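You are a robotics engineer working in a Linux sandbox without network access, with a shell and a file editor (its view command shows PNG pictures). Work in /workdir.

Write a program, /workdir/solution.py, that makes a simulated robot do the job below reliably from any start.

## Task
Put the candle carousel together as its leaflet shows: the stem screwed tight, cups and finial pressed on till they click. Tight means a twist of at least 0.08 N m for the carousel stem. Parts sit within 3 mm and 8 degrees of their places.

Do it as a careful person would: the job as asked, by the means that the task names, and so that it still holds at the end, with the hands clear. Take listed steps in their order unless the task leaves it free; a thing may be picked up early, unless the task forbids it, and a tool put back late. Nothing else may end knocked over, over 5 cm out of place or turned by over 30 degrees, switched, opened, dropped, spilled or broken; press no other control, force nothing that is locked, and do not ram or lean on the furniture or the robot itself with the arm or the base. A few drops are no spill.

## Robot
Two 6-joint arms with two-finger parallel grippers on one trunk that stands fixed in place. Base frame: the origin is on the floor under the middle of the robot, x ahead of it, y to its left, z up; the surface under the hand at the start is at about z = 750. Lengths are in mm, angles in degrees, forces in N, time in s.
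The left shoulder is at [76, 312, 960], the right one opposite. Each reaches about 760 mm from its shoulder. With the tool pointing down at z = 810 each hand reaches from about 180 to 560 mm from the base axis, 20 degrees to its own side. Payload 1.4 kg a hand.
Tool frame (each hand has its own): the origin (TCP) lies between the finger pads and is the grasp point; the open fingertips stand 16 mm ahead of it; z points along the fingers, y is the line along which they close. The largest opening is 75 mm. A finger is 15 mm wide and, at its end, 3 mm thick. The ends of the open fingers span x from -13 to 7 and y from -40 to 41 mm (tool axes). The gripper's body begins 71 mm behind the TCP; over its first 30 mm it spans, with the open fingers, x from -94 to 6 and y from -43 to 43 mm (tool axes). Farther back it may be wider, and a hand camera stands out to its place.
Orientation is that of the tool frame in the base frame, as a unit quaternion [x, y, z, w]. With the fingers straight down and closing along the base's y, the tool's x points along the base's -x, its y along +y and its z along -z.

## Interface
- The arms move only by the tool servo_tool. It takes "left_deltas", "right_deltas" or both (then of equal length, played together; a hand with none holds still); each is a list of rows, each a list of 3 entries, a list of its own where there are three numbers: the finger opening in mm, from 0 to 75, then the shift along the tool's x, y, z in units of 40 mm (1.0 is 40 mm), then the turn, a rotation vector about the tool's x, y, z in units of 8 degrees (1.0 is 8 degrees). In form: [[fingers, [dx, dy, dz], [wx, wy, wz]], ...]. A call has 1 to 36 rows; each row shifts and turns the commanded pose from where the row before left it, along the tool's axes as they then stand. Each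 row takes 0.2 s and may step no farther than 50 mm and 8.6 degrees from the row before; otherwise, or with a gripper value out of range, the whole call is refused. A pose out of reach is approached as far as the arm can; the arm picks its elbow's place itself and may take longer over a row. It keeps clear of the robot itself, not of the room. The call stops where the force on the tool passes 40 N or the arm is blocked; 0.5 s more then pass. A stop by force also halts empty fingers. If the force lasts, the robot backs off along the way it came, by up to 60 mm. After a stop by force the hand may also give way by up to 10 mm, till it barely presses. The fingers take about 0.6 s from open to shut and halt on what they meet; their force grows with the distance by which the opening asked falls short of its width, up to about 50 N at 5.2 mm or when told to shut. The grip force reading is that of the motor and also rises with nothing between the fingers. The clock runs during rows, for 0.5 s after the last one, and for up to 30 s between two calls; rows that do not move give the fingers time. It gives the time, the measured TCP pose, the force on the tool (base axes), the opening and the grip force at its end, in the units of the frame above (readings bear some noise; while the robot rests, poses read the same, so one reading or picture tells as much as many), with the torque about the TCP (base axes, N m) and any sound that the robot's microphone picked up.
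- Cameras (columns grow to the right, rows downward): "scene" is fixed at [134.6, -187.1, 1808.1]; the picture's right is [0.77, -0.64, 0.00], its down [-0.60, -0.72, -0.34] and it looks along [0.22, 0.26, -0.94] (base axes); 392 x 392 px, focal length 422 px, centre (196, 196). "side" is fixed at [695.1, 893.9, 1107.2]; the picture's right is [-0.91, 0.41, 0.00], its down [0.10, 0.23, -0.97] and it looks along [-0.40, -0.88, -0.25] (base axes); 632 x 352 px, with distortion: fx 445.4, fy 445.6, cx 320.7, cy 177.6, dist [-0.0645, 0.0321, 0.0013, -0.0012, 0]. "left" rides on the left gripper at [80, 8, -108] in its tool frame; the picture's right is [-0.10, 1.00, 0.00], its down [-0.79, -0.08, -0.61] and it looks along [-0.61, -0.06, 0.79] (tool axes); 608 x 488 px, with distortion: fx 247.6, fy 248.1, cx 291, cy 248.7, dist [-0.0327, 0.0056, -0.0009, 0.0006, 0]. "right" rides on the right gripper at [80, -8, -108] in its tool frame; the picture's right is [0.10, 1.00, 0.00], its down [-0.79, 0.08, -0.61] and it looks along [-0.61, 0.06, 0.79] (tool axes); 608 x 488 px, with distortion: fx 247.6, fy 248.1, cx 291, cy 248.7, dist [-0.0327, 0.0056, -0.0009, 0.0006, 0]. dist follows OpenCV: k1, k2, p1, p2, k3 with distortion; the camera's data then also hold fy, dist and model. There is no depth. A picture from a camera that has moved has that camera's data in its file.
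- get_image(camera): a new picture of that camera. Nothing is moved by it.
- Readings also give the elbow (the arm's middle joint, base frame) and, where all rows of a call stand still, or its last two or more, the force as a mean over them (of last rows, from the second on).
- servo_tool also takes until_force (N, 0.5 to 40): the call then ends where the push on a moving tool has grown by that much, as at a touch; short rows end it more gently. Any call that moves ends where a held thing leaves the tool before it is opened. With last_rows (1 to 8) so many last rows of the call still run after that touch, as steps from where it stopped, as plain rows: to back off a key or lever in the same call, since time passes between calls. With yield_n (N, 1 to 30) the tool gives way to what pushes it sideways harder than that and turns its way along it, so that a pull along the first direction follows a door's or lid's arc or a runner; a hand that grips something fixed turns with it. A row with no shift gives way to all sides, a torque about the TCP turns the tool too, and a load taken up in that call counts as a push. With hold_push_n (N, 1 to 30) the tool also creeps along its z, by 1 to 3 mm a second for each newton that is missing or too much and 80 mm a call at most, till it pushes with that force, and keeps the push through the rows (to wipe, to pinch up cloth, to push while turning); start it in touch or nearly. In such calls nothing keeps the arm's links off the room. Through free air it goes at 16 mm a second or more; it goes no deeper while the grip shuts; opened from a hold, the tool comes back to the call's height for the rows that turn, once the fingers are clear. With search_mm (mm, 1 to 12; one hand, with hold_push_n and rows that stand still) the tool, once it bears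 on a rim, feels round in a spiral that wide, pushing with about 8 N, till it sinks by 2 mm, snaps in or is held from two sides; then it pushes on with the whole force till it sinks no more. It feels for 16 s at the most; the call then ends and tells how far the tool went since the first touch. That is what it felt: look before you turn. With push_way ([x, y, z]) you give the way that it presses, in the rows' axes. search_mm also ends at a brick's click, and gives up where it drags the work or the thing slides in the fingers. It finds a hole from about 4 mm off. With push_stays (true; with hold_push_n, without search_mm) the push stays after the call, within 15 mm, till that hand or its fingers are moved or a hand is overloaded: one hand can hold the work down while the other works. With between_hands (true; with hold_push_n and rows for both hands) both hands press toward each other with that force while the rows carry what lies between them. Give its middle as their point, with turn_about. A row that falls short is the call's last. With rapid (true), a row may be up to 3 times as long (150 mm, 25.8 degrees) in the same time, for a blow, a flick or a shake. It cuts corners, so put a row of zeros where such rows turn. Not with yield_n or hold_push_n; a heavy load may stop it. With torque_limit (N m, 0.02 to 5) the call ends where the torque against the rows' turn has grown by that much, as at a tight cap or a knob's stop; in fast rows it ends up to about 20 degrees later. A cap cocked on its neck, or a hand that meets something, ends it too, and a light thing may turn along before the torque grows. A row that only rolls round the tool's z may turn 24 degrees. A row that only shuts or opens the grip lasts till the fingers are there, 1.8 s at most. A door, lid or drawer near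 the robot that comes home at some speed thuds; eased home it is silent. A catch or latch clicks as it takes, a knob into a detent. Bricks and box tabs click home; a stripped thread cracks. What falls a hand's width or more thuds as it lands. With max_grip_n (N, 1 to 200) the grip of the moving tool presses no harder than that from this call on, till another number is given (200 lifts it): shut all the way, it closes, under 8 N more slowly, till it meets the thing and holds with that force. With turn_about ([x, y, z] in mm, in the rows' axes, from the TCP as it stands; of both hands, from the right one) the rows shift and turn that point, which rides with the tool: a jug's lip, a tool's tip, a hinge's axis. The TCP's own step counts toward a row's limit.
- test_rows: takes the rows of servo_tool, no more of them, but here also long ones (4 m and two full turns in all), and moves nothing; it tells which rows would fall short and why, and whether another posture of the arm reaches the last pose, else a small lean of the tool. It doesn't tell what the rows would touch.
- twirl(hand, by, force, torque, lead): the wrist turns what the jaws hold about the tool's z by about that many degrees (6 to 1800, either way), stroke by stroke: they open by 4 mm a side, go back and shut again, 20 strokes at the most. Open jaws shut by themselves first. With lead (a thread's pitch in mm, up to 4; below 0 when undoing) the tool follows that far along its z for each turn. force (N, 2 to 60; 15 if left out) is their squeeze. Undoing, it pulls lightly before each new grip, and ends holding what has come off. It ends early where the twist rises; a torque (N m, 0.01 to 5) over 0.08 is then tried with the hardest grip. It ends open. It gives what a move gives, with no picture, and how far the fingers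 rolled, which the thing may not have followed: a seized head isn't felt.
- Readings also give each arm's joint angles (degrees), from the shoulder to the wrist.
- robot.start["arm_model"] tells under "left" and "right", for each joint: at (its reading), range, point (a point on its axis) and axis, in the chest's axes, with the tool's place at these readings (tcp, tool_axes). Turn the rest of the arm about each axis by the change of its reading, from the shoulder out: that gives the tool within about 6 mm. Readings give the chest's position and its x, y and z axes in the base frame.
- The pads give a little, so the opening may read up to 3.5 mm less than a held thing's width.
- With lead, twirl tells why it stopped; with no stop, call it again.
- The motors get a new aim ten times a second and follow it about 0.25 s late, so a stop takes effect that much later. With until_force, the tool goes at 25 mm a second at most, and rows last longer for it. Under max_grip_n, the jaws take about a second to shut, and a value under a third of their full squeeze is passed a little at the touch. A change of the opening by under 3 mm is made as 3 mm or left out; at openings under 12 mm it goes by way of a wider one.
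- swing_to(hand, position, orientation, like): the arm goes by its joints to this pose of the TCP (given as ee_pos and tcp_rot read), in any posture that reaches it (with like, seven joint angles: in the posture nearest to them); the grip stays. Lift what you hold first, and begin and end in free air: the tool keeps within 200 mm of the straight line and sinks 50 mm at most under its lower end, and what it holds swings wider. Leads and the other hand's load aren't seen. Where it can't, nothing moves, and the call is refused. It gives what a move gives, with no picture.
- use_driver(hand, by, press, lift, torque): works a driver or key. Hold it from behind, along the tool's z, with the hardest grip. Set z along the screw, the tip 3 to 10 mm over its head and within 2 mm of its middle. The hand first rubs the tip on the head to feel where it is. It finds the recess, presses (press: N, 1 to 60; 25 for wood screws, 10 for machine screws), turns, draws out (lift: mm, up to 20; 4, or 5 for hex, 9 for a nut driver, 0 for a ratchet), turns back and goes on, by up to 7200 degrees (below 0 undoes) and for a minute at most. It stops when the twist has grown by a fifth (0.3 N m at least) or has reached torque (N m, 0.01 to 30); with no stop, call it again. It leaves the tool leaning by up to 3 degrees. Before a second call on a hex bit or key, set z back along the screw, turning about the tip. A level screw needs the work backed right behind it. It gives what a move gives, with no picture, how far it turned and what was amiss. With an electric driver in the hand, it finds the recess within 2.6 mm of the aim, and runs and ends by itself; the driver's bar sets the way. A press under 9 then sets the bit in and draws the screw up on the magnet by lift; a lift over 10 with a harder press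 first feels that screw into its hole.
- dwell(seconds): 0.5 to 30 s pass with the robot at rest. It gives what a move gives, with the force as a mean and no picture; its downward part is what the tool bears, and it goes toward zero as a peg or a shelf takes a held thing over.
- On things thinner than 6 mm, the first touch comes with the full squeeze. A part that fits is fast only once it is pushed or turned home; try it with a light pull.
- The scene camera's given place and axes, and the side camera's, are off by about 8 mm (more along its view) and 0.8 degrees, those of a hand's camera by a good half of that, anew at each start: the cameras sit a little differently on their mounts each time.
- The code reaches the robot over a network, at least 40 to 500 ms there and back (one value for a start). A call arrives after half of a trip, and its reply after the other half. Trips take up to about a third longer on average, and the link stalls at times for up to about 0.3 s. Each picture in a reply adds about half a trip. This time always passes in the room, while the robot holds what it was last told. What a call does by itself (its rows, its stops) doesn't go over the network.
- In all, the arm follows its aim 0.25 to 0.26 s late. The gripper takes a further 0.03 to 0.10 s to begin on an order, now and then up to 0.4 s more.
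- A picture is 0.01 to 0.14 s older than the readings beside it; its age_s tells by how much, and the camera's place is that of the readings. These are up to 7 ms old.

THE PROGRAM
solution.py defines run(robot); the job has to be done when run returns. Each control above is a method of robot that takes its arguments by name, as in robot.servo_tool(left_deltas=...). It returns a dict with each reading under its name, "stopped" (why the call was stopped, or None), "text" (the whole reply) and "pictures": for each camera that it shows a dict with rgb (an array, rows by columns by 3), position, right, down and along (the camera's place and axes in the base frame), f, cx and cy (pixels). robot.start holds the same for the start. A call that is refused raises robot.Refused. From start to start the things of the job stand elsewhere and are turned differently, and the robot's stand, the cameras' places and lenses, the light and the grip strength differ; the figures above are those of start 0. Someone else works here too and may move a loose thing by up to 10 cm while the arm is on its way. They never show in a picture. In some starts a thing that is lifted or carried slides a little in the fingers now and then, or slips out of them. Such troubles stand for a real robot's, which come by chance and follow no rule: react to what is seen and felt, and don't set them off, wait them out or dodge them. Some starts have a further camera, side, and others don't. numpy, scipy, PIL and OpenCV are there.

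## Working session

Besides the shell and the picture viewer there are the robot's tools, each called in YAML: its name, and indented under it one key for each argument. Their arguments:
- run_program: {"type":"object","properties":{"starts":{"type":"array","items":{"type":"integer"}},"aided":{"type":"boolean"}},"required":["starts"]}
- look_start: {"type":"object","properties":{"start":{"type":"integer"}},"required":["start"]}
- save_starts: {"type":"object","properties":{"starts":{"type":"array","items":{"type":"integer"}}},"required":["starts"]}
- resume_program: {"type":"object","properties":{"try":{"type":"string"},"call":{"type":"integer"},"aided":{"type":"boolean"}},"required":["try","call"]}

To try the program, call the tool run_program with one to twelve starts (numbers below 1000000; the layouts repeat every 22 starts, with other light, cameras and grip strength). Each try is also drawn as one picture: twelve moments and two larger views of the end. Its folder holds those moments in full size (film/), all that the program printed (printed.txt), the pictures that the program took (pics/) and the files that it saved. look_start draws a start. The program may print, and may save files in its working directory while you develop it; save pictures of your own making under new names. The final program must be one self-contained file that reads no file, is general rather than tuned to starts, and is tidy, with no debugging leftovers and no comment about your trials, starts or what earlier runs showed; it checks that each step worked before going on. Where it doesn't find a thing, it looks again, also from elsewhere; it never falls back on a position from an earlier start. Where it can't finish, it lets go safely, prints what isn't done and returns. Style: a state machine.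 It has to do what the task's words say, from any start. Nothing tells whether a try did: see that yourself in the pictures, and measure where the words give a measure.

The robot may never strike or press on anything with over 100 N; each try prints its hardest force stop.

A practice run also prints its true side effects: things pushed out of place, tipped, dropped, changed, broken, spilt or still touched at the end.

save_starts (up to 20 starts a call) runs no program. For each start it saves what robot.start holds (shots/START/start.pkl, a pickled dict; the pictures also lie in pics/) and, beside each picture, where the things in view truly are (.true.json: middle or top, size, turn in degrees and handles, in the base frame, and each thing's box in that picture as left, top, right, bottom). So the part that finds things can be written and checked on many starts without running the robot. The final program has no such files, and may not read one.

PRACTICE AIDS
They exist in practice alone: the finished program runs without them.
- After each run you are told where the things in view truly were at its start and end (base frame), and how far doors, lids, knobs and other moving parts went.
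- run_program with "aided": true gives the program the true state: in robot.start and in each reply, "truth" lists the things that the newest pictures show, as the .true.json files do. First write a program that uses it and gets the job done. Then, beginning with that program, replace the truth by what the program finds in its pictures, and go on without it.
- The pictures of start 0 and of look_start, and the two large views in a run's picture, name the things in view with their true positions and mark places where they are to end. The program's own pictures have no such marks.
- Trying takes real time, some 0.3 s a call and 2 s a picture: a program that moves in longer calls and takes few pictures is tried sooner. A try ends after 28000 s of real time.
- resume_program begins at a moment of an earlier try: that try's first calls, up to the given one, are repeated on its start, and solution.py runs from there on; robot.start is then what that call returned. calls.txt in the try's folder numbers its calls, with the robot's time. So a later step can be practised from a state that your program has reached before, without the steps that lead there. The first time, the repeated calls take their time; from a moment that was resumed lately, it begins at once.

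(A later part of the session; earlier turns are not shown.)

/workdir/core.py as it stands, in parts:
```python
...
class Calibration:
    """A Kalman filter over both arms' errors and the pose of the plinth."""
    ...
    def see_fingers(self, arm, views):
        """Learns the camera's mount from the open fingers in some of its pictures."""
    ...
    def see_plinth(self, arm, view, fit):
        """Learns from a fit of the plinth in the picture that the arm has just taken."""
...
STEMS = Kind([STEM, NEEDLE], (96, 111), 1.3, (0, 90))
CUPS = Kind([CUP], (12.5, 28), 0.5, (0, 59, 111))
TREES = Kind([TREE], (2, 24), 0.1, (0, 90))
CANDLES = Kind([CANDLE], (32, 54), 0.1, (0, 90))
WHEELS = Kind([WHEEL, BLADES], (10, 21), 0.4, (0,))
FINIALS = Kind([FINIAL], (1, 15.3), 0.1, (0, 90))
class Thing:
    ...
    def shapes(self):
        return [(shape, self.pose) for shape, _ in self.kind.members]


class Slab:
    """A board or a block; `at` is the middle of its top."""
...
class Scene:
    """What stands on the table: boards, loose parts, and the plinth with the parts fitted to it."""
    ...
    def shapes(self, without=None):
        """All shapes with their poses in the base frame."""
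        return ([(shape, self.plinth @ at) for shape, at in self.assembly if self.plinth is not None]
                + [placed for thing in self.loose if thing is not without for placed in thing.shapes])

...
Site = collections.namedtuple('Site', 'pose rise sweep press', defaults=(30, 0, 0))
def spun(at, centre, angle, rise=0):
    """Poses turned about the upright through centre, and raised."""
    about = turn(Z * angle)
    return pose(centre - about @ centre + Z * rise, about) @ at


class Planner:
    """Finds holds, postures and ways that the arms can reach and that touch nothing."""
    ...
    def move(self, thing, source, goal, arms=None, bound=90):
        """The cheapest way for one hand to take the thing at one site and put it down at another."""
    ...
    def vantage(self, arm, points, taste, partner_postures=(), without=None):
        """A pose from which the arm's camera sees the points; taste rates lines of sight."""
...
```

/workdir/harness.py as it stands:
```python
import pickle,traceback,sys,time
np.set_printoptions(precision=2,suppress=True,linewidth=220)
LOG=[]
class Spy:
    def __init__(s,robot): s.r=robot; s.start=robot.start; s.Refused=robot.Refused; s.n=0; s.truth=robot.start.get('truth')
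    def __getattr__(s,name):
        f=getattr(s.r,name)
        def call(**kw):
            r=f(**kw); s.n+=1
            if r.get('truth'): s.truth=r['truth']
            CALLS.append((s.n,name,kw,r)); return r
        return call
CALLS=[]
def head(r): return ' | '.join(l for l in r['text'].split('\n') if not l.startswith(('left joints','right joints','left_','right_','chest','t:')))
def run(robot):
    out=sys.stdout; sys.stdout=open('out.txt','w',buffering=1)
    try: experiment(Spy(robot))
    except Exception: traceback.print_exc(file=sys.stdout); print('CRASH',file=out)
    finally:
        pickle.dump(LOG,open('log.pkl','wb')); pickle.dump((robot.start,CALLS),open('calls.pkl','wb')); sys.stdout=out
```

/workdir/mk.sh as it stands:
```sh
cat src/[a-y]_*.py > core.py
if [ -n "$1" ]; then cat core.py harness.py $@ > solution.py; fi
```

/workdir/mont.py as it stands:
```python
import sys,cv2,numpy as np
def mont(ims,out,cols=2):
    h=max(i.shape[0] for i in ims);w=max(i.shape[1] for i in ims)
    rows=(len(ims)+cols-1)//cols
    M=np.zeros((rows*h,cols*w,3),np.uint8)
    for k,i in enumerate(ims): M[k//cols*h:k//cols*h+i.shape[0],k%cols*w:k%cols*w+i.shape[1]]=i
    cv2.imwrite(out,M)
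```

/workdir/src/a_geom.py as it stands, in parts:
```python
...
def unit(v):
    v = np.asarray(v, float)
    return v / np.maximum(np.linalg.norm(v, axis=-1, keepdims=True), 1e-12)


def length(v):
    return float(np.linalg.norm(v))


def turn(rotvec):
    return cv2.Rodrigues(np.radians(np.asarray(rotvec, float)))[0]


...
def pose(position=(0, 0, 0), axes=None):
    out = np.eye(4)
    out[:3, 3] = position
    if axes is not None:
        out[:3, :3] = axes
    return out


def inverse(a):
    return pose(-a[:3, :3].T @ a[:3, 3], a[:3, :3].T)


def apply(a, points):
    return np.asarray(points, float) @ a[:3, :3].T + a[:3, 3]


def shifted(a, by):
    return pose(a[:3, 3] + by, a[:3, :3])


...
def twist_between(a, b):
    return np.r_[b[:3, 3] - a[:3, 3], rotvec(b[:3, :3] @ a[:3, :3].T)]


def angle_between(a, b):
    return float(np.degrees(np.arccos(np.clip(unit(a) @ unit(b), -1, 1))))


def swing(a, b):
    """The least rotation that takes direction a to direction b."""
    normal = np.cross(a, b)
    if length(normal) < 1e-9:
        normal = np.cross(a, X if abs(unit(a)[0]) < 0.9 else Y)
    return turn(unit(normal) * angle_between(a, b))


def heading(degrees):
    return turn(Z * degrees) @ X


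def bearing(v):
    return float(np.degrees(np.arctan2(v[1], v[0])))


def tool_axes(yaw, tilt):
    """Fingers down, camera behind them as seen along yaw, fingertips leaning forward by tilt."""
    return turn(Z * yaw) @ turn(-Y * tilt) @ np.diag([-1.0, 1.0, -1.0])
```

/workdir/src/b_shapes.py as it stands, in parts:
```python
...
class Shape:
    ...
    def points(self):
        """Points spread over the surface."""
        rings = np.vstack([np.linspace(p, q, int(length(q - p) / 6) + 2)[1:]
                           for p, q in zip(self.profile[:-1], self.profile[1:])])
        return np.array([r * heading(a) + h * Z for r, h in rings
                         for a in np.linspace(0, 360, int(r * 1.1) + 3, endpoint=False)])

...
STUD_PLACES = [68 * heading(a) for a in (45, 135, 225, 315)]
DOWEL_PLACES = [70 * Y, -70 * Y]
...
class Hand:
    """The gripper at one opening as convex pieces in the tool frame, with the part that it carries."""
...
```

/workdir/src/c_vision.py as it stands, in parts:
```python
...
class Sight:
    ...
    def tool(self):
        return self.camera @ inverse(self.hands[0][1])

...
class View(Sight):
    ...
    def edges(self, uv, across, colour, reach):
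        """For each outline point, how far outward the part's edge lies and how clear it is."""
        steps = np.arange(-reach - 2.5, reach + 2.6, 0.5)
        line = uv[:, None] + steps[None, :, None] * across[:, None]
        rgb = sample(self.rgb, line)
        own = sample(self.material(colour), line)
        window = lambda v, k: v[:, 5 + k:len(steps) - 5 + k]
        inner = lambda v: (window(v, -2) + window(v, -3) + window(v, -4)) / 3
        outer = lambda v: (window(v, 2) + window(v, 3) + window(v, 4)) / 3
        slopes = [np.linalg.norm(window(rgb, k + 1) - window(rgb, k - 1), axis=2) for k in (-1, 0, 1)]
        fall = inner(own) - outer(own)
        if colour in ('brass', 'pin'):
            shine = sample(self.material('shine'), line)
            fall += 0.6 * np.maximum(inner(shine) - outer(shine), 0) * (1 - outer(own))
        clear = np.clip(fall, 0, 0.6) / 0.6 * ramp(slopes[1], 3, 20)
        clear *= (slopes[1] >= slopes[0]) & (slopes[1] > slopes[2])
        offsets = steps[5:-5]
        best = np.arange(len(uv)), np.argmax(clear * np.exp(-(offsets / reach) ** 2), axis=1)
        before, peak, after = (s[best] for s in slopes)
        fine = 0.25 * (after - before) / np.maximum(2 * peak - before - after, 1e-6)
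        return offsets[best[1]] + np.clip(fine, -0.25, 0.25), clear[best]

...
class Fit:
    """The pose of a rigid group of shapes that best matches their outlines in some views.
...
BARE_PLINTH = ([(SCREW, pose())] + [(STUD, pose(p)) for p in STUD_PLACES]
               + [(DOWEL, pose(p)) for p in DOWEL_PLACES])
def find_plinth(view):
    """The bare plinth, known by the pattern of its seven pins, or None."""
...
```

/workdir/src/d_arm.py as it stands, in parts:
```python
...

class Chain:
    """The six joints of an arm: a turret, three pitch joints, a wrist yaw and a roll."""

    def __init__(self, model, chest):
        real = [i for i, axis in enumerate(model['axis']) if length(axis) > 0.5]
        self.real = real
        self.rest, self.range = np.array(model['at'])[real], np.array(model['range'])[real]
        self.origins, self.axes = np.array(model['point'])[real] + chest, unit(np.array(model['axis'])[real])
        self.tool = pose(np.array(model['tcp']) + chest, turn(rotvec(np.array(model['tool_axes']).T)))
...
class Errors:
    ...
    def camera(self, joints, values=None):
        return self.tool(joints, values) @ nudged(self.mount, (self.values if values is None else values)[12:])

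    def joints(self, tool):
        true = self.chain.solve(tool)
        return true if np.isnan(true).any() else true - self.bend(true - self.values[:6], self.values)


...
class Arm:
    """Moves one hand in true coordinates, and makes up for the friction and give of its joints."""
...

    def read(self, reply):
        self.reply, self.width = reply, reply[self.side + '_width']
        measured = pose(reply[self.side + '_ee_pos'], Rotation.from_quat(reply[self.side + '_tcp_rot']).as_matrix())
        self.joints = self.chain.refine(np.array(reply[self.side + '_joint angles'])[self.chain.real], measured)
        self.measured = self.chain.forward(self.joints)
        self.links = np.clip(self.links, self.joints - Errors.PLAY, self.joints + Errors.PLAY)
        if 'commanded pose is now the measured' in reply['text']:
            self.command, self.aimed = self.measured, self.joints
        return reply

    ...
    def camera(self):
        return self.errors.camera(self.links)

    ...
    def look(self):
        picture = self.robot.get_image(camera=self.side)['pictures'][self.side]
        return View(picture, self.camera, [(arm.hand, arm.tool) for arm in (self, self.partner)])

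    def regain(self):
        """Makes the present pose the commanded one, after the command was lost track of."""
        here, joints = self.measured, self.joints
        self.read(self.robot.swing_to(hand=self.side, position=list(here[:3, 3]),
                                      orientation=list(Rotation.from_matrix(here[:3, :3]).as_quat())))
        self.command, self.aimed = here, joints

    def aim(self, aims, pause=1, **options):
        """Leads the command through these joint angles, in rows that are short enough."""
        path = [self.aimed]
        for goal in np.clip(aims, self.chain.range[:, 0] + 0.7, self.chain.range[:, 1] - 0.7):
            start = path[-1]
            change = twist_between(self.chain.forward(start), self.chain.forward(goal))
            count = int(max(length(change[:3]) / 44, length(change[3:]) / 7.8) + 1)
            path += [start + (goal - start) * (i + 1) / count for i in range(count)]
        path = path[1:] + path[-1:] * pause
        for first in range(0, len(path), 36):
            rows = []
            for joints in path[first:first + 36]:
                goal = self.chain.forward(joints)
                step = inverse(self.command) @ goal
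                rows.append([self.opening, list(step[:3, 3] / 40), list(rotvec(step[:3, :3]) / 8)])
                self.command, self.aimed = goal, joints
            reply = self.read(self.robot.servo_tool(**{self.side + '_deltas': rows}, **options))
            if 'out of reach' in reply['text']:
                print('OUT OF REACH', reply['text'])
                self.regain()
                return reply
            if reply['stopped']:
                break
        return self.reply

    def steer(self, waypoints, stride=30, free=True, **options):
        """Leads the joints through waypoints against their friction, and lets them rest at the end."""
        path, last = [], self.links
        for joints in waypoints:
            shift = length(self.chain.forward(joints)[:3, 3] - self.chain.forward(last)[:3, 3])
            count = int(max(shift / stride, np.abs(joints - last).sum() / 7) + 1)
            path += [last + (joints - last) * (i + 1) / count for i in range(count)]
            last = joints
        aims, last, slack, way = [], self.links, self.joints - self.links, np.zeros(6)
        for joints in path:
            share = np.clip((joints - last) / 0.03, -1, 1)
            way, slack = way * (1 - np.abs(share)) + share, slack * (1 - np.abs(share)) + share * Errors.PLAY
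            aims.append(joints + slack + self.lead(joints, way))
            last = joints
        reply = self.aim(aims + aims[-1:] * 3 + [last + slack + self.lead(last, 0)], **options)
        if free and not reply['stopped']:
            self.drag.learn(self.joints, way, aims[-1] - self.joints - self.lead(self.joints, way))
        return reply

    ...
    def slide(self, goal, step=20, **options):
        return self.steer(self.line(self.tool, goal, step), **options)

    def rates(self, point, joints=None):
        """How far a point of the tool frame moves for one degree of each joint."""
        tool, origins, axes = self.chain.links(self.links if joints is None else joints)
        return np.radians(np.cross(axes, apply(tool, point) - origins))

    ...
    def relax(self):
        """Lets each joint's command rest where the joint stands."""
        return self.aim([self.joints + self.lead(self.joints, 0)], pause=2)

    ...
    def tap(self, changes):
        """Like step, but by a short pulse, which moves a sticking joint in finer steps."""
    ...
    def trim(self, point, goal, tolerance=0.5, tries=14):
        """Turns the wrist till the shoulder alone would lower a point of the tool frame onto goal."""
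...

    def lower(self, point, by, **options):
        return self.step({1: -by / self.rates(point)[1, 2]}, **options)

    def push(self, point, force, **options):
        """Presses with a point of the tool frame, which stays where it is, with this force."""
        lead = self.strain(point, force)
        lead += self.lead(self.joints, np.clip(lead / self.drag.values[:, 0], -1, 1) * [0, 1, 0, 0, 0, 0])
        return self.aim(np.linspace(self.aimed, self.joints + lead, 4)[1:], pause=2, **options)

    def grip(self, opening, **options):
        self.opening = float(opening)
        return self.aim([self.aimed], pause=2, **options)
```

```bash
cd /workdir && python - <<'E'
s=open('src/d_arm.py').read()
a=s.index("    def lower("); b=s.index("    def push(")
s=s[:a]+'''    def lower(self, point, by, **options):
        """Lowers a point of the tool frame by the shoulder alone."""
        return self.step({1: -by / self.rates(point)[1, 2]}, **options)

    def settle(self, point, goal, tolerance=1.0):
        """Brings a point of the tool frame down onto goal from a little above it."""
        self.trim(point, goal, tolerance)
        for _ in range(8):
            above = apply(self.tool, point)[2] - goal[2]
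            if above > 9:
                self.lower(point, above - 4)
            elif abs(above) > tolerance:
                self.tap({1: -np.clip(above, -3, 3) / self.rates(point)[1, 2]})
            elif self.trim(point, goal, tolerance, 0) > tolerance:
                self.trim(point, goal, tolerance, 4)
            else:
                break
        return length(apply(self.tool, point) - goal)

'''+s[b:]
s=s.replace('''            reply = self.read(self.robot.servo_tool(**{self.side + '_deltas': rows}, **options))
            if 'out of reach' in reply['text']:
                print('OUT OF REACH', reply['text'])
                self.regain()
                return reply
            if reply['stopped']:
                break
        return self.reply
''','''            reply = self.read(self.robot.servo_tool(**{self.side + '_deltas': rows}, **options))
            self.partner.read(reply, own=False)
            if 'out of reach' in reply['text']:
                self.regain()
                raise Trouble('the ' + self.side + ' arm fell short')
            if reply['stopped']:
                raise Trouble(reply['stopped'])
        return self.reply
''')
s=s.replace("    def read(self, reply):","    def read(self, reply, own=True):")
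s=s.replace("        if 'commanded pose is now the measured' in reply['text']:","        if own and 'commanded pose is now the measured' in reply['text']:")
s=s.replace("        if free and not reply['stopped']:","        if free:")
s=s.replace('''class Chain:''','''class Trouble(Exception):
    """A step did not go as planned."""


class Chain:''')
open('src/d_arm.py','w').write(s)
s=open('src/c_vision.py').read()
s=s.replace('''        fall = inner(own) - outer(own)
''','''        fall = np.full_like(slopes[1], 0.25) if colour == 'steel' else inner(own) - outer(own)
''')
open('src/c_vision.py','w').write(s)
E
cat > src/h_job.py <<'E'
# ---------------------------------------------------------------- the job

Step = collections.namedtuple('Step', 'kind seat entry finish')
LEAFLET = ([Step(STEMS, np.zeros(3), 10.0, 'screw')]
           + [Step(CUPS, place, 6.5, 'press') for place in STUD_PLACES]
           + [Step(TREES, place, 12.5, 'sink') for place in DOWEL_PLACES]
           + [Step(CANDLES, place + 13 * Z, 15.0, 'sink') for place in STUD_PLACES]
           + [Step(WHEELS, 111 * Z, 30.0, 'sink'), Step(FINIALS, 133 * Z, 8.0, 'press')])
ORIGIN = np.zeros(3)


def ring(centre, radius, heights=(0,)):
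    return np.array([centre + radius * heading(a) + h * Z for a in range(0, 360, 45) for h in heights])


def steep(sights):
    return 8 * (1 + sights[:, 2])


class Job:
    def __init__(self, robot):
        self.robot, self.arms = robot, [Arm(robot, 'left'), Arm(robot, 'right')]
        self.arms[0].partner, self.arms[1].partner = self.arms[::-1]
        self.calibration = Calibration(self.arms)
        self.scene = Scene(self.calibration)
        self.planner = Planner(self.scene, self.arms)
        self.todo = list(LEAFLET)
        self.step = self.thing = self.move = self.held = self.target = None

    # ---- moving and looking

    def travel(self, arm, goal):
        way = self.planner.way(arm, goal)
        if way is None:
            raise Trouble('no free way for the ' + arm.side + ' arm')
        arm.steer(way)

    def park(self, arm):
        side = np.sign(arm.chain.origins[0, 1])
        goal = pose([300, side * 400, 990], tool_axes(0, 10))
        if length(arm.tool[:3, 3] - goal[:3, 3]) > 40:
            self.travel(arm, goal)

    def view(self, arm, points, taste, **options):
        """Takes the arm to where it sees the points well, and gives a picture from there."""
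        goal = self.planner.vantage(arm, points, taste, **options)
        if goal is None:
            raise Trouble('no place to look from')
        arm.opening = 75.0
        self.travel(arm, goal)
        return arm.look()

    def register(self, view, others=()):
        """Corrects the pose of a view's camera by what it shows of the plinth and the fitted parts."""
        plinth = self.scene.plinth
        fit = Fit([view], self.scene.assembly, plinth, [4, 4, 4, 0.7, 0.7, 1], others=others, reaches=(8, 6, 4, 3, 2, 1.5))
        view.camera = plinth @ inverse(fit.pose) @ view.camera
        return fit

    def gauge(self, tag=''):
        """Sees with both cameras how far the held part's foot is from its seat."""
        arm, kind = self.move.arm, self.step.kind
        views = [arm.look(), arm.partner.look()]
        fits = [self.register(view, Thing(kind, arm.tool @ self.held).shapes) for view in views]
        fit = Fit(views, kind.members, views[0].tool @ self.held, [3, 3, 3, 2, 2, 2 if kind is WHEELS else 0.01],
                  others=self.scene.shapes(self.thing), reaches=(8, 6, 4, 3, 2, 1.5))
        self.held = inverse(views[0].tool) @ fit.pose
        miss = fit.pose[:3, 3] - apply(self.scene.plinth, self.step.seat)
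        self.target = apply(arm.tool, self.held[:3, 3]) - miss
        note(self, tag, 'm', np.array([f.match for f in fits + [fit]]), 'miss', miss, 'lean', fit.pose[:2, 2] * 57, 'target', self.target, views=views, part=fit.pose)
        return miss, angle_between(fit.pose[:3, 2], Z)

    def upright(self, tool, foot):
        """The pose of the tool nearest to this one that has the held part upright with its foot there."""
        axes = swing(tool[:3, :3] @ self.held[:3, 2], Z) @ tool[:3, :3]
        return pose(foot - axes @ self.held[:3, 3], axes)

    def site(self, step):
        return Site(self.scene.plinth @ pose(step.seat), step.entry + 16, 60 * (step.finish == 'screw'),
                    6 * (step.finish == 'press'))

    # ---- states

    def choose(self):
        self.step = self.todo[0]
        things = [thing for thing in self.scene.loose if thing.kind is self.step.kind]
        moves = [(self.planner.move(thing, Site(thing.pose), self.site(self.step)), thing) for thing in things]
        self.move, self.thing = min([m for m in moves if m[0]], key=lambda m: m[0].cost)
        note(self, 'choose', self.step.kind.name, self.thing.middle, desc(self.move))
        return 'fetch'

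    def fetch(self):
        arm, thing, kind = self.move.arm, self.thing, self.thing.kind
        self.park(arm.partner)
        planned, others = thing.pose, self.scene.shapes(thing)
        views = [self.view(arm, apply(thing.pose, kind.points[::12]), steep, without=thing)]
        spread = [8, 8, 1.5, 0.3, 0.3, 8 if kind is WHEELS else 0.01]
        first = Fit(views, kind.members, thing.pose, spread, others=others, reaches=(14, 10, 6, 4, 2, 2))
        arm.opening = kind.opening
        self.travel(arm, shifted(first.pose @ inverse(planned) @ self.move.pick, 30 * Z))
        views.append(arm.look())
        fit = Fit(views, kind.members, first.pose, spread, others=others, reaches=(6, 4, 2, 2))
        note(self, 'seen', twist_between(planned, first.pose)[:3], round(first.match, 2), twist_between(first.pose, fit.pose)[:3], round(fit.match, 2), views=views, part=fit.pose)
        thing.pose = fit.pose
        pick, point = shifted(self.move.pick, fit.pose[:3, 3] - planned[:3, 3]), self.move.hold.point
        arm.slide(shifted(pick, 11 * Z), step=8)
        miss = arm.settle(point, apply(pick, point))
        arm.grip(0, max_grip_n=200 if kind in (STEMS, CUPS, FINIALS) else 20)
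        self.held = inverse(arm.tool) @ thing.pose
        self.held[1, 3] -= apply(self.held, Z * self.move.hold.height)[1]
        note(self, 'grip', round(miss, 1), arm.width, arm.reply[arm.side + '_gripper_force'])
        self.scene.loose.remove(thing)
        arm.weight, arm.laden = kind.weight, Hand(arm.side, arm.width, apply(self.held, kind.points))
        arm.slide(shifted(arm.tool, 32 * Z), step=8)
        return 'bring'

    def bring(self):
        arm, step = self.move.arm, self.step
        seat = apply(self.scene.plinth, step.seat)
        self.travel(arm, self.upright(self.move.place, seat + (step.entry + 16) * Z))
        postures = [arm.errors.joints(spun(self.move.place, seat, -angle, rise)) for angle, rise in
                    ((0, step.entry + 6), (0, 0), (self.site(step).sweep / 2, 0), (self.site(step).sweep, 0))]
        own = unit(seat + step.entry * Z - arm.errors.camera(postures[0])[:3, 3])
        across = lambda sights: 10 * (sights @ own) ** 2 + 10 * (sights[:, 2] + 0.45) ** 2
        watcher = arm.partner
        goal = self.planner.vantage(watcher, ring(seat, step.kind.width / 2 + 3, (step.entry - 3, step.entry + 15)), across, postures + [arm.links])
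        watcher.opening = 75.0
        self.travel(watcher, goal)
        return 'enter'

    def enter(self):
        arm, step = self.move.arm, self.step
        for attempt in range(8):
            miss, lean = self.gauge('hover')
            point = self.held[:3, 3]
            if lean > 1.5 or length(miss[:2]) > 6 or not 2.5 < miss[2] - step.entry < 20:
                arm.slide(self.upright(self.move.place, self.target + (step.entry + 10) * Z), step=5)
                continue
            n = self.robot.n
            error = arm.trim(point, self.target + step.entry * Z, 0.4)
            if miss[2] - step.entry > 9:
                arm.lower(point, miss[2] - step.entry - 6)
                error = arm.trim(point, self.target + step.entry * Z, 0.4)
            note(self, 'trim', round(error, 2), self.robot.n - n, apply(arm.tool, point) - self.target)
            for _ in range(4):
                above = apply(arm.tool, point)[2] - self.target[2] - step.entry
                if above > -0.5:
                    arm.lower(point, above + 5, free=False)
            arm.push(point, -3 * Z)
            miss, lean = self.gauge('landed')
            if miss[2] < step.entry - 1.5:
                return step.finish
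            arm.relax()
            arm.slide(shifted(arm.tool, 10 * Z), step=5, free=False)
        raise Trouble('no entry')

    def sink(self):
        arm, point = self.move.arm, self.held[:3, 3]
        for _ in range(3):
            arm.slide(self.upright(arm.tool, self.target - 3 * Z), step=3, free=False)
            arm.push(point, -3 * Z)
            miss, lean = self.gauge('sunk')
            if miss[2] < 1.5:
                break
        return 'release'

    def press(self):
        arm, point = self.move.arm, self.held[:3, 3]
        for force in range(6, 35, 4):
            reply = arm.push(point, -force * Z)
            note(self, 'press', force, apply(arm.tool, point) - self.target, reply[arm.side + '_wrist_force'], head(reply))
            if 'click' in reply['text']:
                break
        self.gauge('pressed')
        for force in (force / 2, 2):
            arm.push(point, -force * Z)
        return 'release'

    def screw(self):
        arm, point = self.move.arm, self.held[:3, 3]
        arm.weight -= 4
        for k in range(3):
            start, foot = arm.tool, apply(arm.tool, point)
            arm.steer([arm.errors.joints(spun(start, foot, -angle)) for angle in range(2, 21, 2)], stride=8, free=False)
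            self.gauge('turned')
        return None

    def release(self):
        arm, kind = self.move.arm, self.step.kind
        arm.weight = 0
        arm.relax()
        arm.grip(kind.opening)
        arm.laden = None
        self.scene.fitted.append(Thing(kind, pose(self.step.seat, (inverse(self.scene.plinth) @ arm.tool @ self.held)[:3, :3] if kind is WHEELS else None)))
        self.todo.remove(self.step) if False else self.todo.pop(0)
        arm.slide(shifted(arm.tool, 35 * Z), step=8)
        arm.partner.look()
        note(self, 'released', head(arm.reply))
        self.park(arm.partner)
        return 'choose' if self.todo else None


E
cat > aid.py <<'E'
KIND={'carousel candle':CANDLES,'carousel stem':STEMS,'candle cup':CUPS,'wooden fir tree':TREES,'vane wheel':WHEELS,'finial':FINIALS}
def desc(m):
    if m is None: return 'NONE'
    f=lambda T:'%d/%d'%(bearing(T[:3,2]) if abs(T[2,2])<.999 else 0,angle_between(T[:3,2],-Z))
    return '%s c%.0f l%d a%d %s>%s'%(m.arm.side[0],m.cost,m.hold.lean,m.hold.ahead,f(m.pick),f(m.place))
def note(job,*a,views=None,part=None):
    r=job.robot; tr=''
    if views is not None:
        LOG.append((r.n,a[0],[(v.picture,v.camera,v.hands) for v in views],job.thing.kind.name,part,job.scene.plinth,[(t.kind.name,t.pose) for t in job.scene.fitted]))
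        T=[t for t in r.truth or [] if KIND.get(t['name']) is job.thing.kind]; P=[t for t in r.truth or [] if 'plinth' in t['name']]
        if T:
            t=min(T,key=lambda t:length(t['centre']-apply(part,job.thing.kind.middle))); tr='T %s %d %d'%([int(c) for c in t['centre']],t['yaw'],t['tilt'])
        if P: tr+=' P %s %d'%([int(c) for c in P[0]['centre'][:2]],P[0]['yaw'])
    print(r.n,*a,tr)
def aided_start(job):
    S=job.scene; C=job.calibration; T=job.robot.start['truth']; S.slabs=[Slab(pose([700,0,905]),(360,600))]
    t=[t for t in T if 'plinth' in t['name']][0]; c=np.r_[t['centre'][:2],770.]
    for a in job.arms: job.park(a)
    for a in job.arms:
        V=[]; b=bearing(c-a.chain.origins[0])
        for az,el in ((-40,50),(0,70),(45,50)):
            w=heading(b+az)*np.cos(np.radians(el))-Z*np.sin(np.radians(el))
            v=job.view(a,ring(c,70),lambda s:25*(1-s@w)); V.append(v)
            f=find_plinth(v)
            if f is None: print('no plinth'); continue
            st=f.pose
            if C.plinth is not None and st[:3,0]@C.plinth[:3,0]<0: st=st@pose(axes=turn(Z*180))
            f=Fit([v],BARE_PLINTH,st,[30,30,30,10,10,10],reaches=(3,2,1.5)); print('plinth',round(f.match,2),a.tool[:3,3],None if C.plinth is None else twist_between(C.plinth,f.pose)); C.see_plinth(a,v,f)
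        print('fingers',C.see_fingers(a,V)); job.park(a)
    sh=(C.plinth[:3,3]-c)*[1,1,0]; print('shift',sh)
    cand=np.mean([t['centre'] for t in T if t['name']=='carousel candle'],0)+sh
    S.slabs=[Slab(pose([cand[0],cand[1]-55,766]),(75,110)),Slab(pose([cand[0],cand[1],784]),(70,45)),Slab(pose([cand[0],cand[1]-55-490,766]),(75,110))]
    for t in T:
        if t['name'] in KIND: S.loose.append(Thing(KIND[t['name']],pose(np.array(t['centre'])+sh-Z*(t['size'][2]/2-.3),turn(Z*(t['yaw']+45)))))
def experiment(robot):
    job=Job(robot); aided_start(job); job.todo=TODO(job.todo); state='choose'
    while state: state=getattr(job,state)()
TODO=lambda t:t
E
sh mk.sh aid.py
```

```text
(no output)
```

run_program:
  starts: [3]
  aided: true

```text
start 3: the program crashed; ended at 162 s after 57 calls; force stops 0; side effects: cc stem is still touched; picture: runs/024_start3/film.png
truly, at the start (base frame, mm): carousel plinth middle [515.0, 104.0, 766.0], turned -95.0 degrees; carousel candle middle [422.0, 375.0, 798.0], turned 90.0 degrees; carousel candle middle [512.0, 375.0, 798.0], turned 90.0 degrees; carousel candle middle [422.0, 425.0, 798.0], turned 90.0 degrees; carousel candle middle [512.0, 425.0, 798.0], turned 90.0 degrees; wooden fir tree middle [507.0, -225.0, 795.0], turned -90.0 degrees; wooden fir tree middle [427.0, -175.0, 795.0], turned -90.0 degrees; vane wheel middle [467.0, -95.0, 776.0], turned -90.0 degrees; candle cup middle [394.0, 264.0, 780.0], turned 86.0 degrees; candle cup middle [507.0, 260.0, 780.0], turned 90.0 degrees; candle cup middle [427.0, 320.0, 780.0], turned 90.0 degrees; candle cup middle [481.0, 314.0, 780.0], turned -121.0 degrees; carousel stem middle [427.0, -225.0, 836.0], turned -90.0 degrees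; finial middle [507.0, -175.0, 781.0], turned -90.0 degrees; candle board middle [467.0, 345.0, 767.0], turned 0.0 degrees; trimmings board middle [467.0, -145.0, 762.0], turned -180.0 degrees
truly, at the end (base frame, mm): carousel plinth middle [515.0, 105.0, 766.0], turned -95.0 degrees; carousel candle middle [422.0, 375.0, 798.0], turned 90.0 degrees; carousel candle middle [512.0, 375.0, 798.0], turned 90.0 degrees; carousel candle middle [422.0, 425.0, 798.0], turned 90.0 degrees; carousel candle middle [512.0, 425.0, 798.0], turned 90.0 degrees; wooden fir tree middle [507.0, -225.0, 795.0], turned -90.0 degrees; wooden fir tree middle [427.0, -175.0, 795.0], turned -90.0 degrees; vane wheel middle [467.0, -95.0, 776.0], turned -90.0 degrees; candle cup middle [394.0, 264.0, 780.0], turned 86.0 degrees; candle cup middle [507.0, 260.0, 780.0], turned 90.0 degrees; candle cup middle [427.0, 320.0, 780.0], turned 90.0 degrees; candle cup middle [481.0, 314.0, 780.0], turned -121.0 degrees; carousel stem middle [515.0, 105.0, 844.0], turned -88.0 degrees; finial middle [507.0, -175.0, 781.0], turned -90.0 degrees; trimmings board middle [467.0, -145.0, 762.0], turned 180.0 degrees; candle carousel leaflet middle [760.0, 100.0, 883.0], turned -90.0 degrees
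Traceback (most recent call last):
  File "solution.py", line 1373, in run
    pickle.dump(LOG,open('log.pkl','wb')); pickle.dump((robot.start,CALLS),open('calls.pkl','wb')); sys.stdout=out
    ~~~~~~~~~~~^^^^^^^^^^^^^^^^^^^^^^^^^^
_pickle.PicklingError: Can't pickle <class '<run_path>.Hand'>: import of module '<run_path>' failed
```

```bash
cd /workdir && cat $(ls -d runs/* | tail -1)/out.txt
```

```text
plinth 0.86 [452.26 191.24 961.44] None
plinth 0.84 [442.1   95.94 978.9 ] [-4.49 -4.49  1.35  0.65 -0.68 -0.16]
plinth 0.79 [413.09  62.88 956.43] [-0.98  0.32  2.2   0.09 -0.65 -0.12]
fingers True
plinth 0.93 [404.11  59.48 965.14] [11.69  9.8   5.02  3.12 -0.51 -3.69]
plinth 0.94 [406.99  81.29 963.27] [-3.69  2.32 -0.66 -0.17  0.08 -0.19]
plinth 0.82 [507.45 -18.82 957.43] [ 4.43 -2.57 -1.84  0.5  -0.21  0.54]
fingers True
shift [-5.63 -0.97 -0.  ]
18 choose stem [ 421.37 -225.97  821.3 ] l c5 l60 a2 -54/59>6/59 
23 seen [-0.67 -3.18  0.  ] 0.69 [ 0.41 -0.8  -0.87] 0.39 T [427, -225, 836] -90 0 P [515, 104] -95
33 grip 0.8 23.0 52.4 
39 hover m [0.91 0.85 0.75] miss [ 0.63  2.02 25.43] lean [-0.54  0.65] target [506.22  99.12 770.07] T [515, 107, 867] -29 1 P [515, 104] -95
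44 trim 0.34 5 [ 2.14 -1.32 18.3 ] 
48 landed m [0.72 0.79 0.72] miss [-0.52  0.16  8.21] lean [0.77 0.51] target [504.74  99.92 768.82] T [515, 105, 850] -29 1 P [515, 104] -95
51 turned m [0.79 0.74 0.82] miss [ 0.18 -0.62  3.32] lean [ 0.05 -0.42] target [505.54 101.49 768.28] T [515, 105, 845] -49 0 P [515, 105] -95
54 turned m [0.06 0.75 0.54] miss [-6.19 -5.22  2.22] lean [ 3.04 -1.64] target [509.87 104.41 769.4 ] T [515, 105, 844] -68 0 P [515, 105] -95
57 turned m [0.08 0.73 0.52] miss [-6.03 -4.29  2.67] lean [ 4.42 -4.88] target [508.8  103.57 768.76] T [515, 105, 844] -88 0 P [515, 105] -95
```

```bash
cd /workdir && ls runs/024_start3/pics | tail -22 | tr '\n' ' '; python - <<'E'
import glob,cv2
from mont import mont
F=sorted(glob.glob('runs/024_start3/pics/*.png'))[-8:]
print(F); mont([cv2.resize(cv2.imread(f)[::-1,::-1],None,fx=.62,fy=.62,interpolation=cv2.INTER_AREA) for f in F[2:]],'v1.png',3)
E
```

```text
034_left.json 034_left.png 054_left.json 054_left.png 055_right.json 055_right.png 065_left.json 065_left.png 066_right.json 066_right.png 069_left.json 069_left.png 070_right.json 070_right.png 072_left.json 072_left.png 073_right.json 073_right.png 076_left.json 076_left.png 077_right.json 077_right.png ['runs/024_start3/pics/065_left.png', 'runs/024_start3/pics/066_right.png', 'runs/024_start3/pics/069_left.png', 'runs/024_start3/pics/070_right.png', 'runs/024_start3/pics/072_left.png', 'runs/024_start3/pics/073_right.png', 'runs/024_start3/pics/076_left.png', 'runs/024_start3/pics/077_right.png']
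```

View /workdir/v1.png

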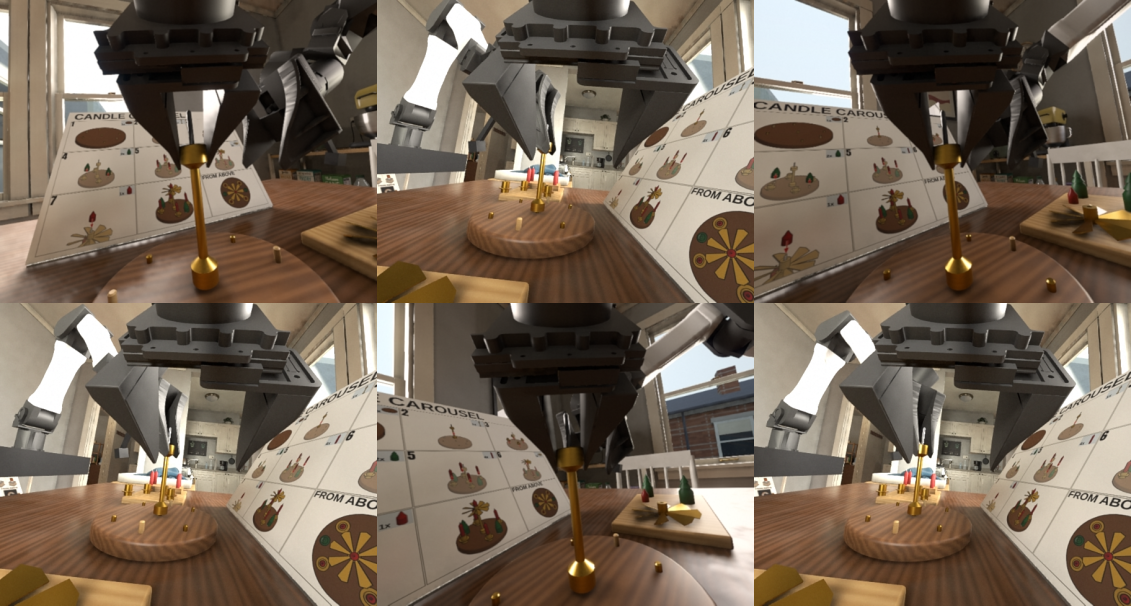

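```bash
cd /workdir; ls; wc -l src/*.py aid.py harness.py; cat mk.sh; cat harness.py; cat aid.py
```

```text
aid.py
calls.py
core.py
dbg.py
fits.pkl
harness.py
jlog.py
lib0.py
mk.sh
mont.py
obs.pkl
off.py
pics
runs
shapefit.py
shots
solution.py
src
start0
t1.py
t10.py
t11.py
t12.py
t13.py
t14.py
t15.py
t16.py
t17.py
t18.py
t19.py
t2.py
t20.py
t21.py
t22.py
t23.py
t24.py
t25.py
t3.py
t4.py
t5.py
t6.py
t7.py
t8.py
t9.py
t9b.py
tab.py
v1.png
v2.png
vis0.py
x1.py
x2.py
x3.py
x4.py
x5.py
x6.py
x7.py
xlib.py
   90 src/a_geom.py
  197 src/b_shapes.py
  207 src/c_vision.py
  318 src/d_arm.py
   55 src/e_calib.py
  144 src/f_scene.py
  140 src/g_plan.py
  202 src/h_job.py
   38 aid.py
   20 harness.py
 1411 total
cat src/[a-y]_*.py > core.py
if [ -n "$1" ]; then cat core.py harness.py $@ > solution.py; fi
import pickle,traceback,sys,time
np.set_printoptions(precision=2,suppress=True,linewidth=220)
LOG=[]
class Spy:
    def __init__(s,robot): s.r=robot; s.start=robot.start; s.Refused=robot.Refused; s.n=0; s.truth=robot.start.get('truth')
    def __getattr__(s,name):
        f=getattr(s.r,name)
        def call(**kw):
            r=f(**kw); s.n+=1
            if r.get('truth'): s.truth=r['truth']
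            CALLS.append((s.n,name,kw,r)); return r
        return call
CALLS=[]
def head(r): return ' | '.join(l for l in r['text'].split('\n') if not l.startswith(('left joints','right joints','left_','right_','chest','t:')))
def run(robot):
    out=sys.stdout; sys.stdout=open('out.txt','w',buffering=1)
    try: experiment(Spy(robot))
    except Exception: traceback.print_exc(file=sys.stdout); print('CRASH',file=out)
    finally:
        pickle.dump(LOG,open('log.pkl','wb')); pickle.dump((robot.start,CALLS),open('calls.pkl','wb')); sys.stdout=out
KIND={'carousel candle':CANDLES,'carousel stem':STEMS,'candle cup':CUPS,'wooden fir tree':TREES,'vane wheel':WHEELS,'finial':FINIALS}
def desc(m):
    if m is None: return 'NONE'
    f=lambda T:'%d/%d'%(bearing(T[:3,2]) if abs(T[2,2])<.999 else 0,angle_between(T[:3,2],-Z))
    return '%s c%.0f l%d a%d %s>%s'%(m.arm.side[0],m.cost,m.hold.lean,m.hold.ahead,f(m.pick),f(m.place))
def note(job,*a,views=None,part=None):
    r=job.robot; tr=''
    if views is not None:
        LOG.append((r.n,a[0],[(v.picture,v.camera,v.hands) for v in views],job.thing.kind.name,part,job.scene.plinth,[(t.kind.name,t.pose) for t in job.scene.fitted]))
        T=[t for t in r.truth or [] if KIND.get(t['name']) is job.thing.kind]; P=[t for t in r.truth or [] if 'plinth' in t['name']]
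        if T:
            t=min(T,key=lambda t:length(t['centre']-apply(part,job.thing.kind.middle))); tr='T %s %d %d'%([int(c) for c in t['centre']],t['yaw'],t['tilt'])
        if P: tr+=' P %s %d'%([int(c) for c in P[0]['centre'][:2]],P[0]['yaw'])
    print(r.n,*a,tr)
def aided_start(job):
    S=job.scene; C=job.calibration; T=job.robot.start['truth']; S.slabs=[Slab(pose([700,0,905]),(360,600))]
    t=[t for t in T if 'plinth' in t['name']][0]; c=np.r_[t['centre'][:2],770.]
    for a in job.arms: job.park(a)
    for a in job.arms:
        V=[]; b=bearing(c-a.chain.origins[0])
        for az,el in ((-40,50),(0,70),(45,50)):
            w=heading(b+az)*np.cos(np.radians(el))-Z*np.sin(np.radians(el))
            v=job.view(a,ring(c,70),lambda s:25*(1-s@w)); V.append(v)
            f=find_plinth(v)
            if f is None: print('no plinth'); continue
            st=f.pose
            if C.plinth is not None and st[:3,0]@C.plinth[:3,0]<0: st=st@pose(axes=turn(Z*180))
            f=Fit([v],BARE_PLINTH,st,[30,30,30,10,10,10],reaches=(3,2,1.5)); print('plinth',round(f.match,2),a.tool[:3,3],None if C.plinth is None else twist_between(C.plinth,f.pose)); C.see_plinth(a,v,f)
        print('fingers',C.see_fingers(a,V)); job.park(a)
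    sh=(C.plinth[:3,3]-c)*[1,1,0]; print('shift',sh)
    cand=np.mean([t['centre'] for t in T if t['name']=='carousel candle'],0)+sh
    S.slabs=[Slab(pose([cand[0],cand[1]-55,766]),(75,110)),Slab(pose([cand[0],cand[1],784]),(70,45)),Slab(pose([cand[0],cand[1]-55-490,766]),(75,110))]
    for t in T:
        if t['name'] in KIND: S.loose.append(Thing(KIND[t['name']],pose(np.array(t['centre'])+sh-Z*(t['size'][2]/2-.3),turn(Z*(t['yaw']+45)))))
def experiment(robot):
    job=Job(robot); aided_start(job); job.todo=TODO(job.todo); state='choose'
    while state: state=getattr(job,state)()
TODO=lambda t:t
```

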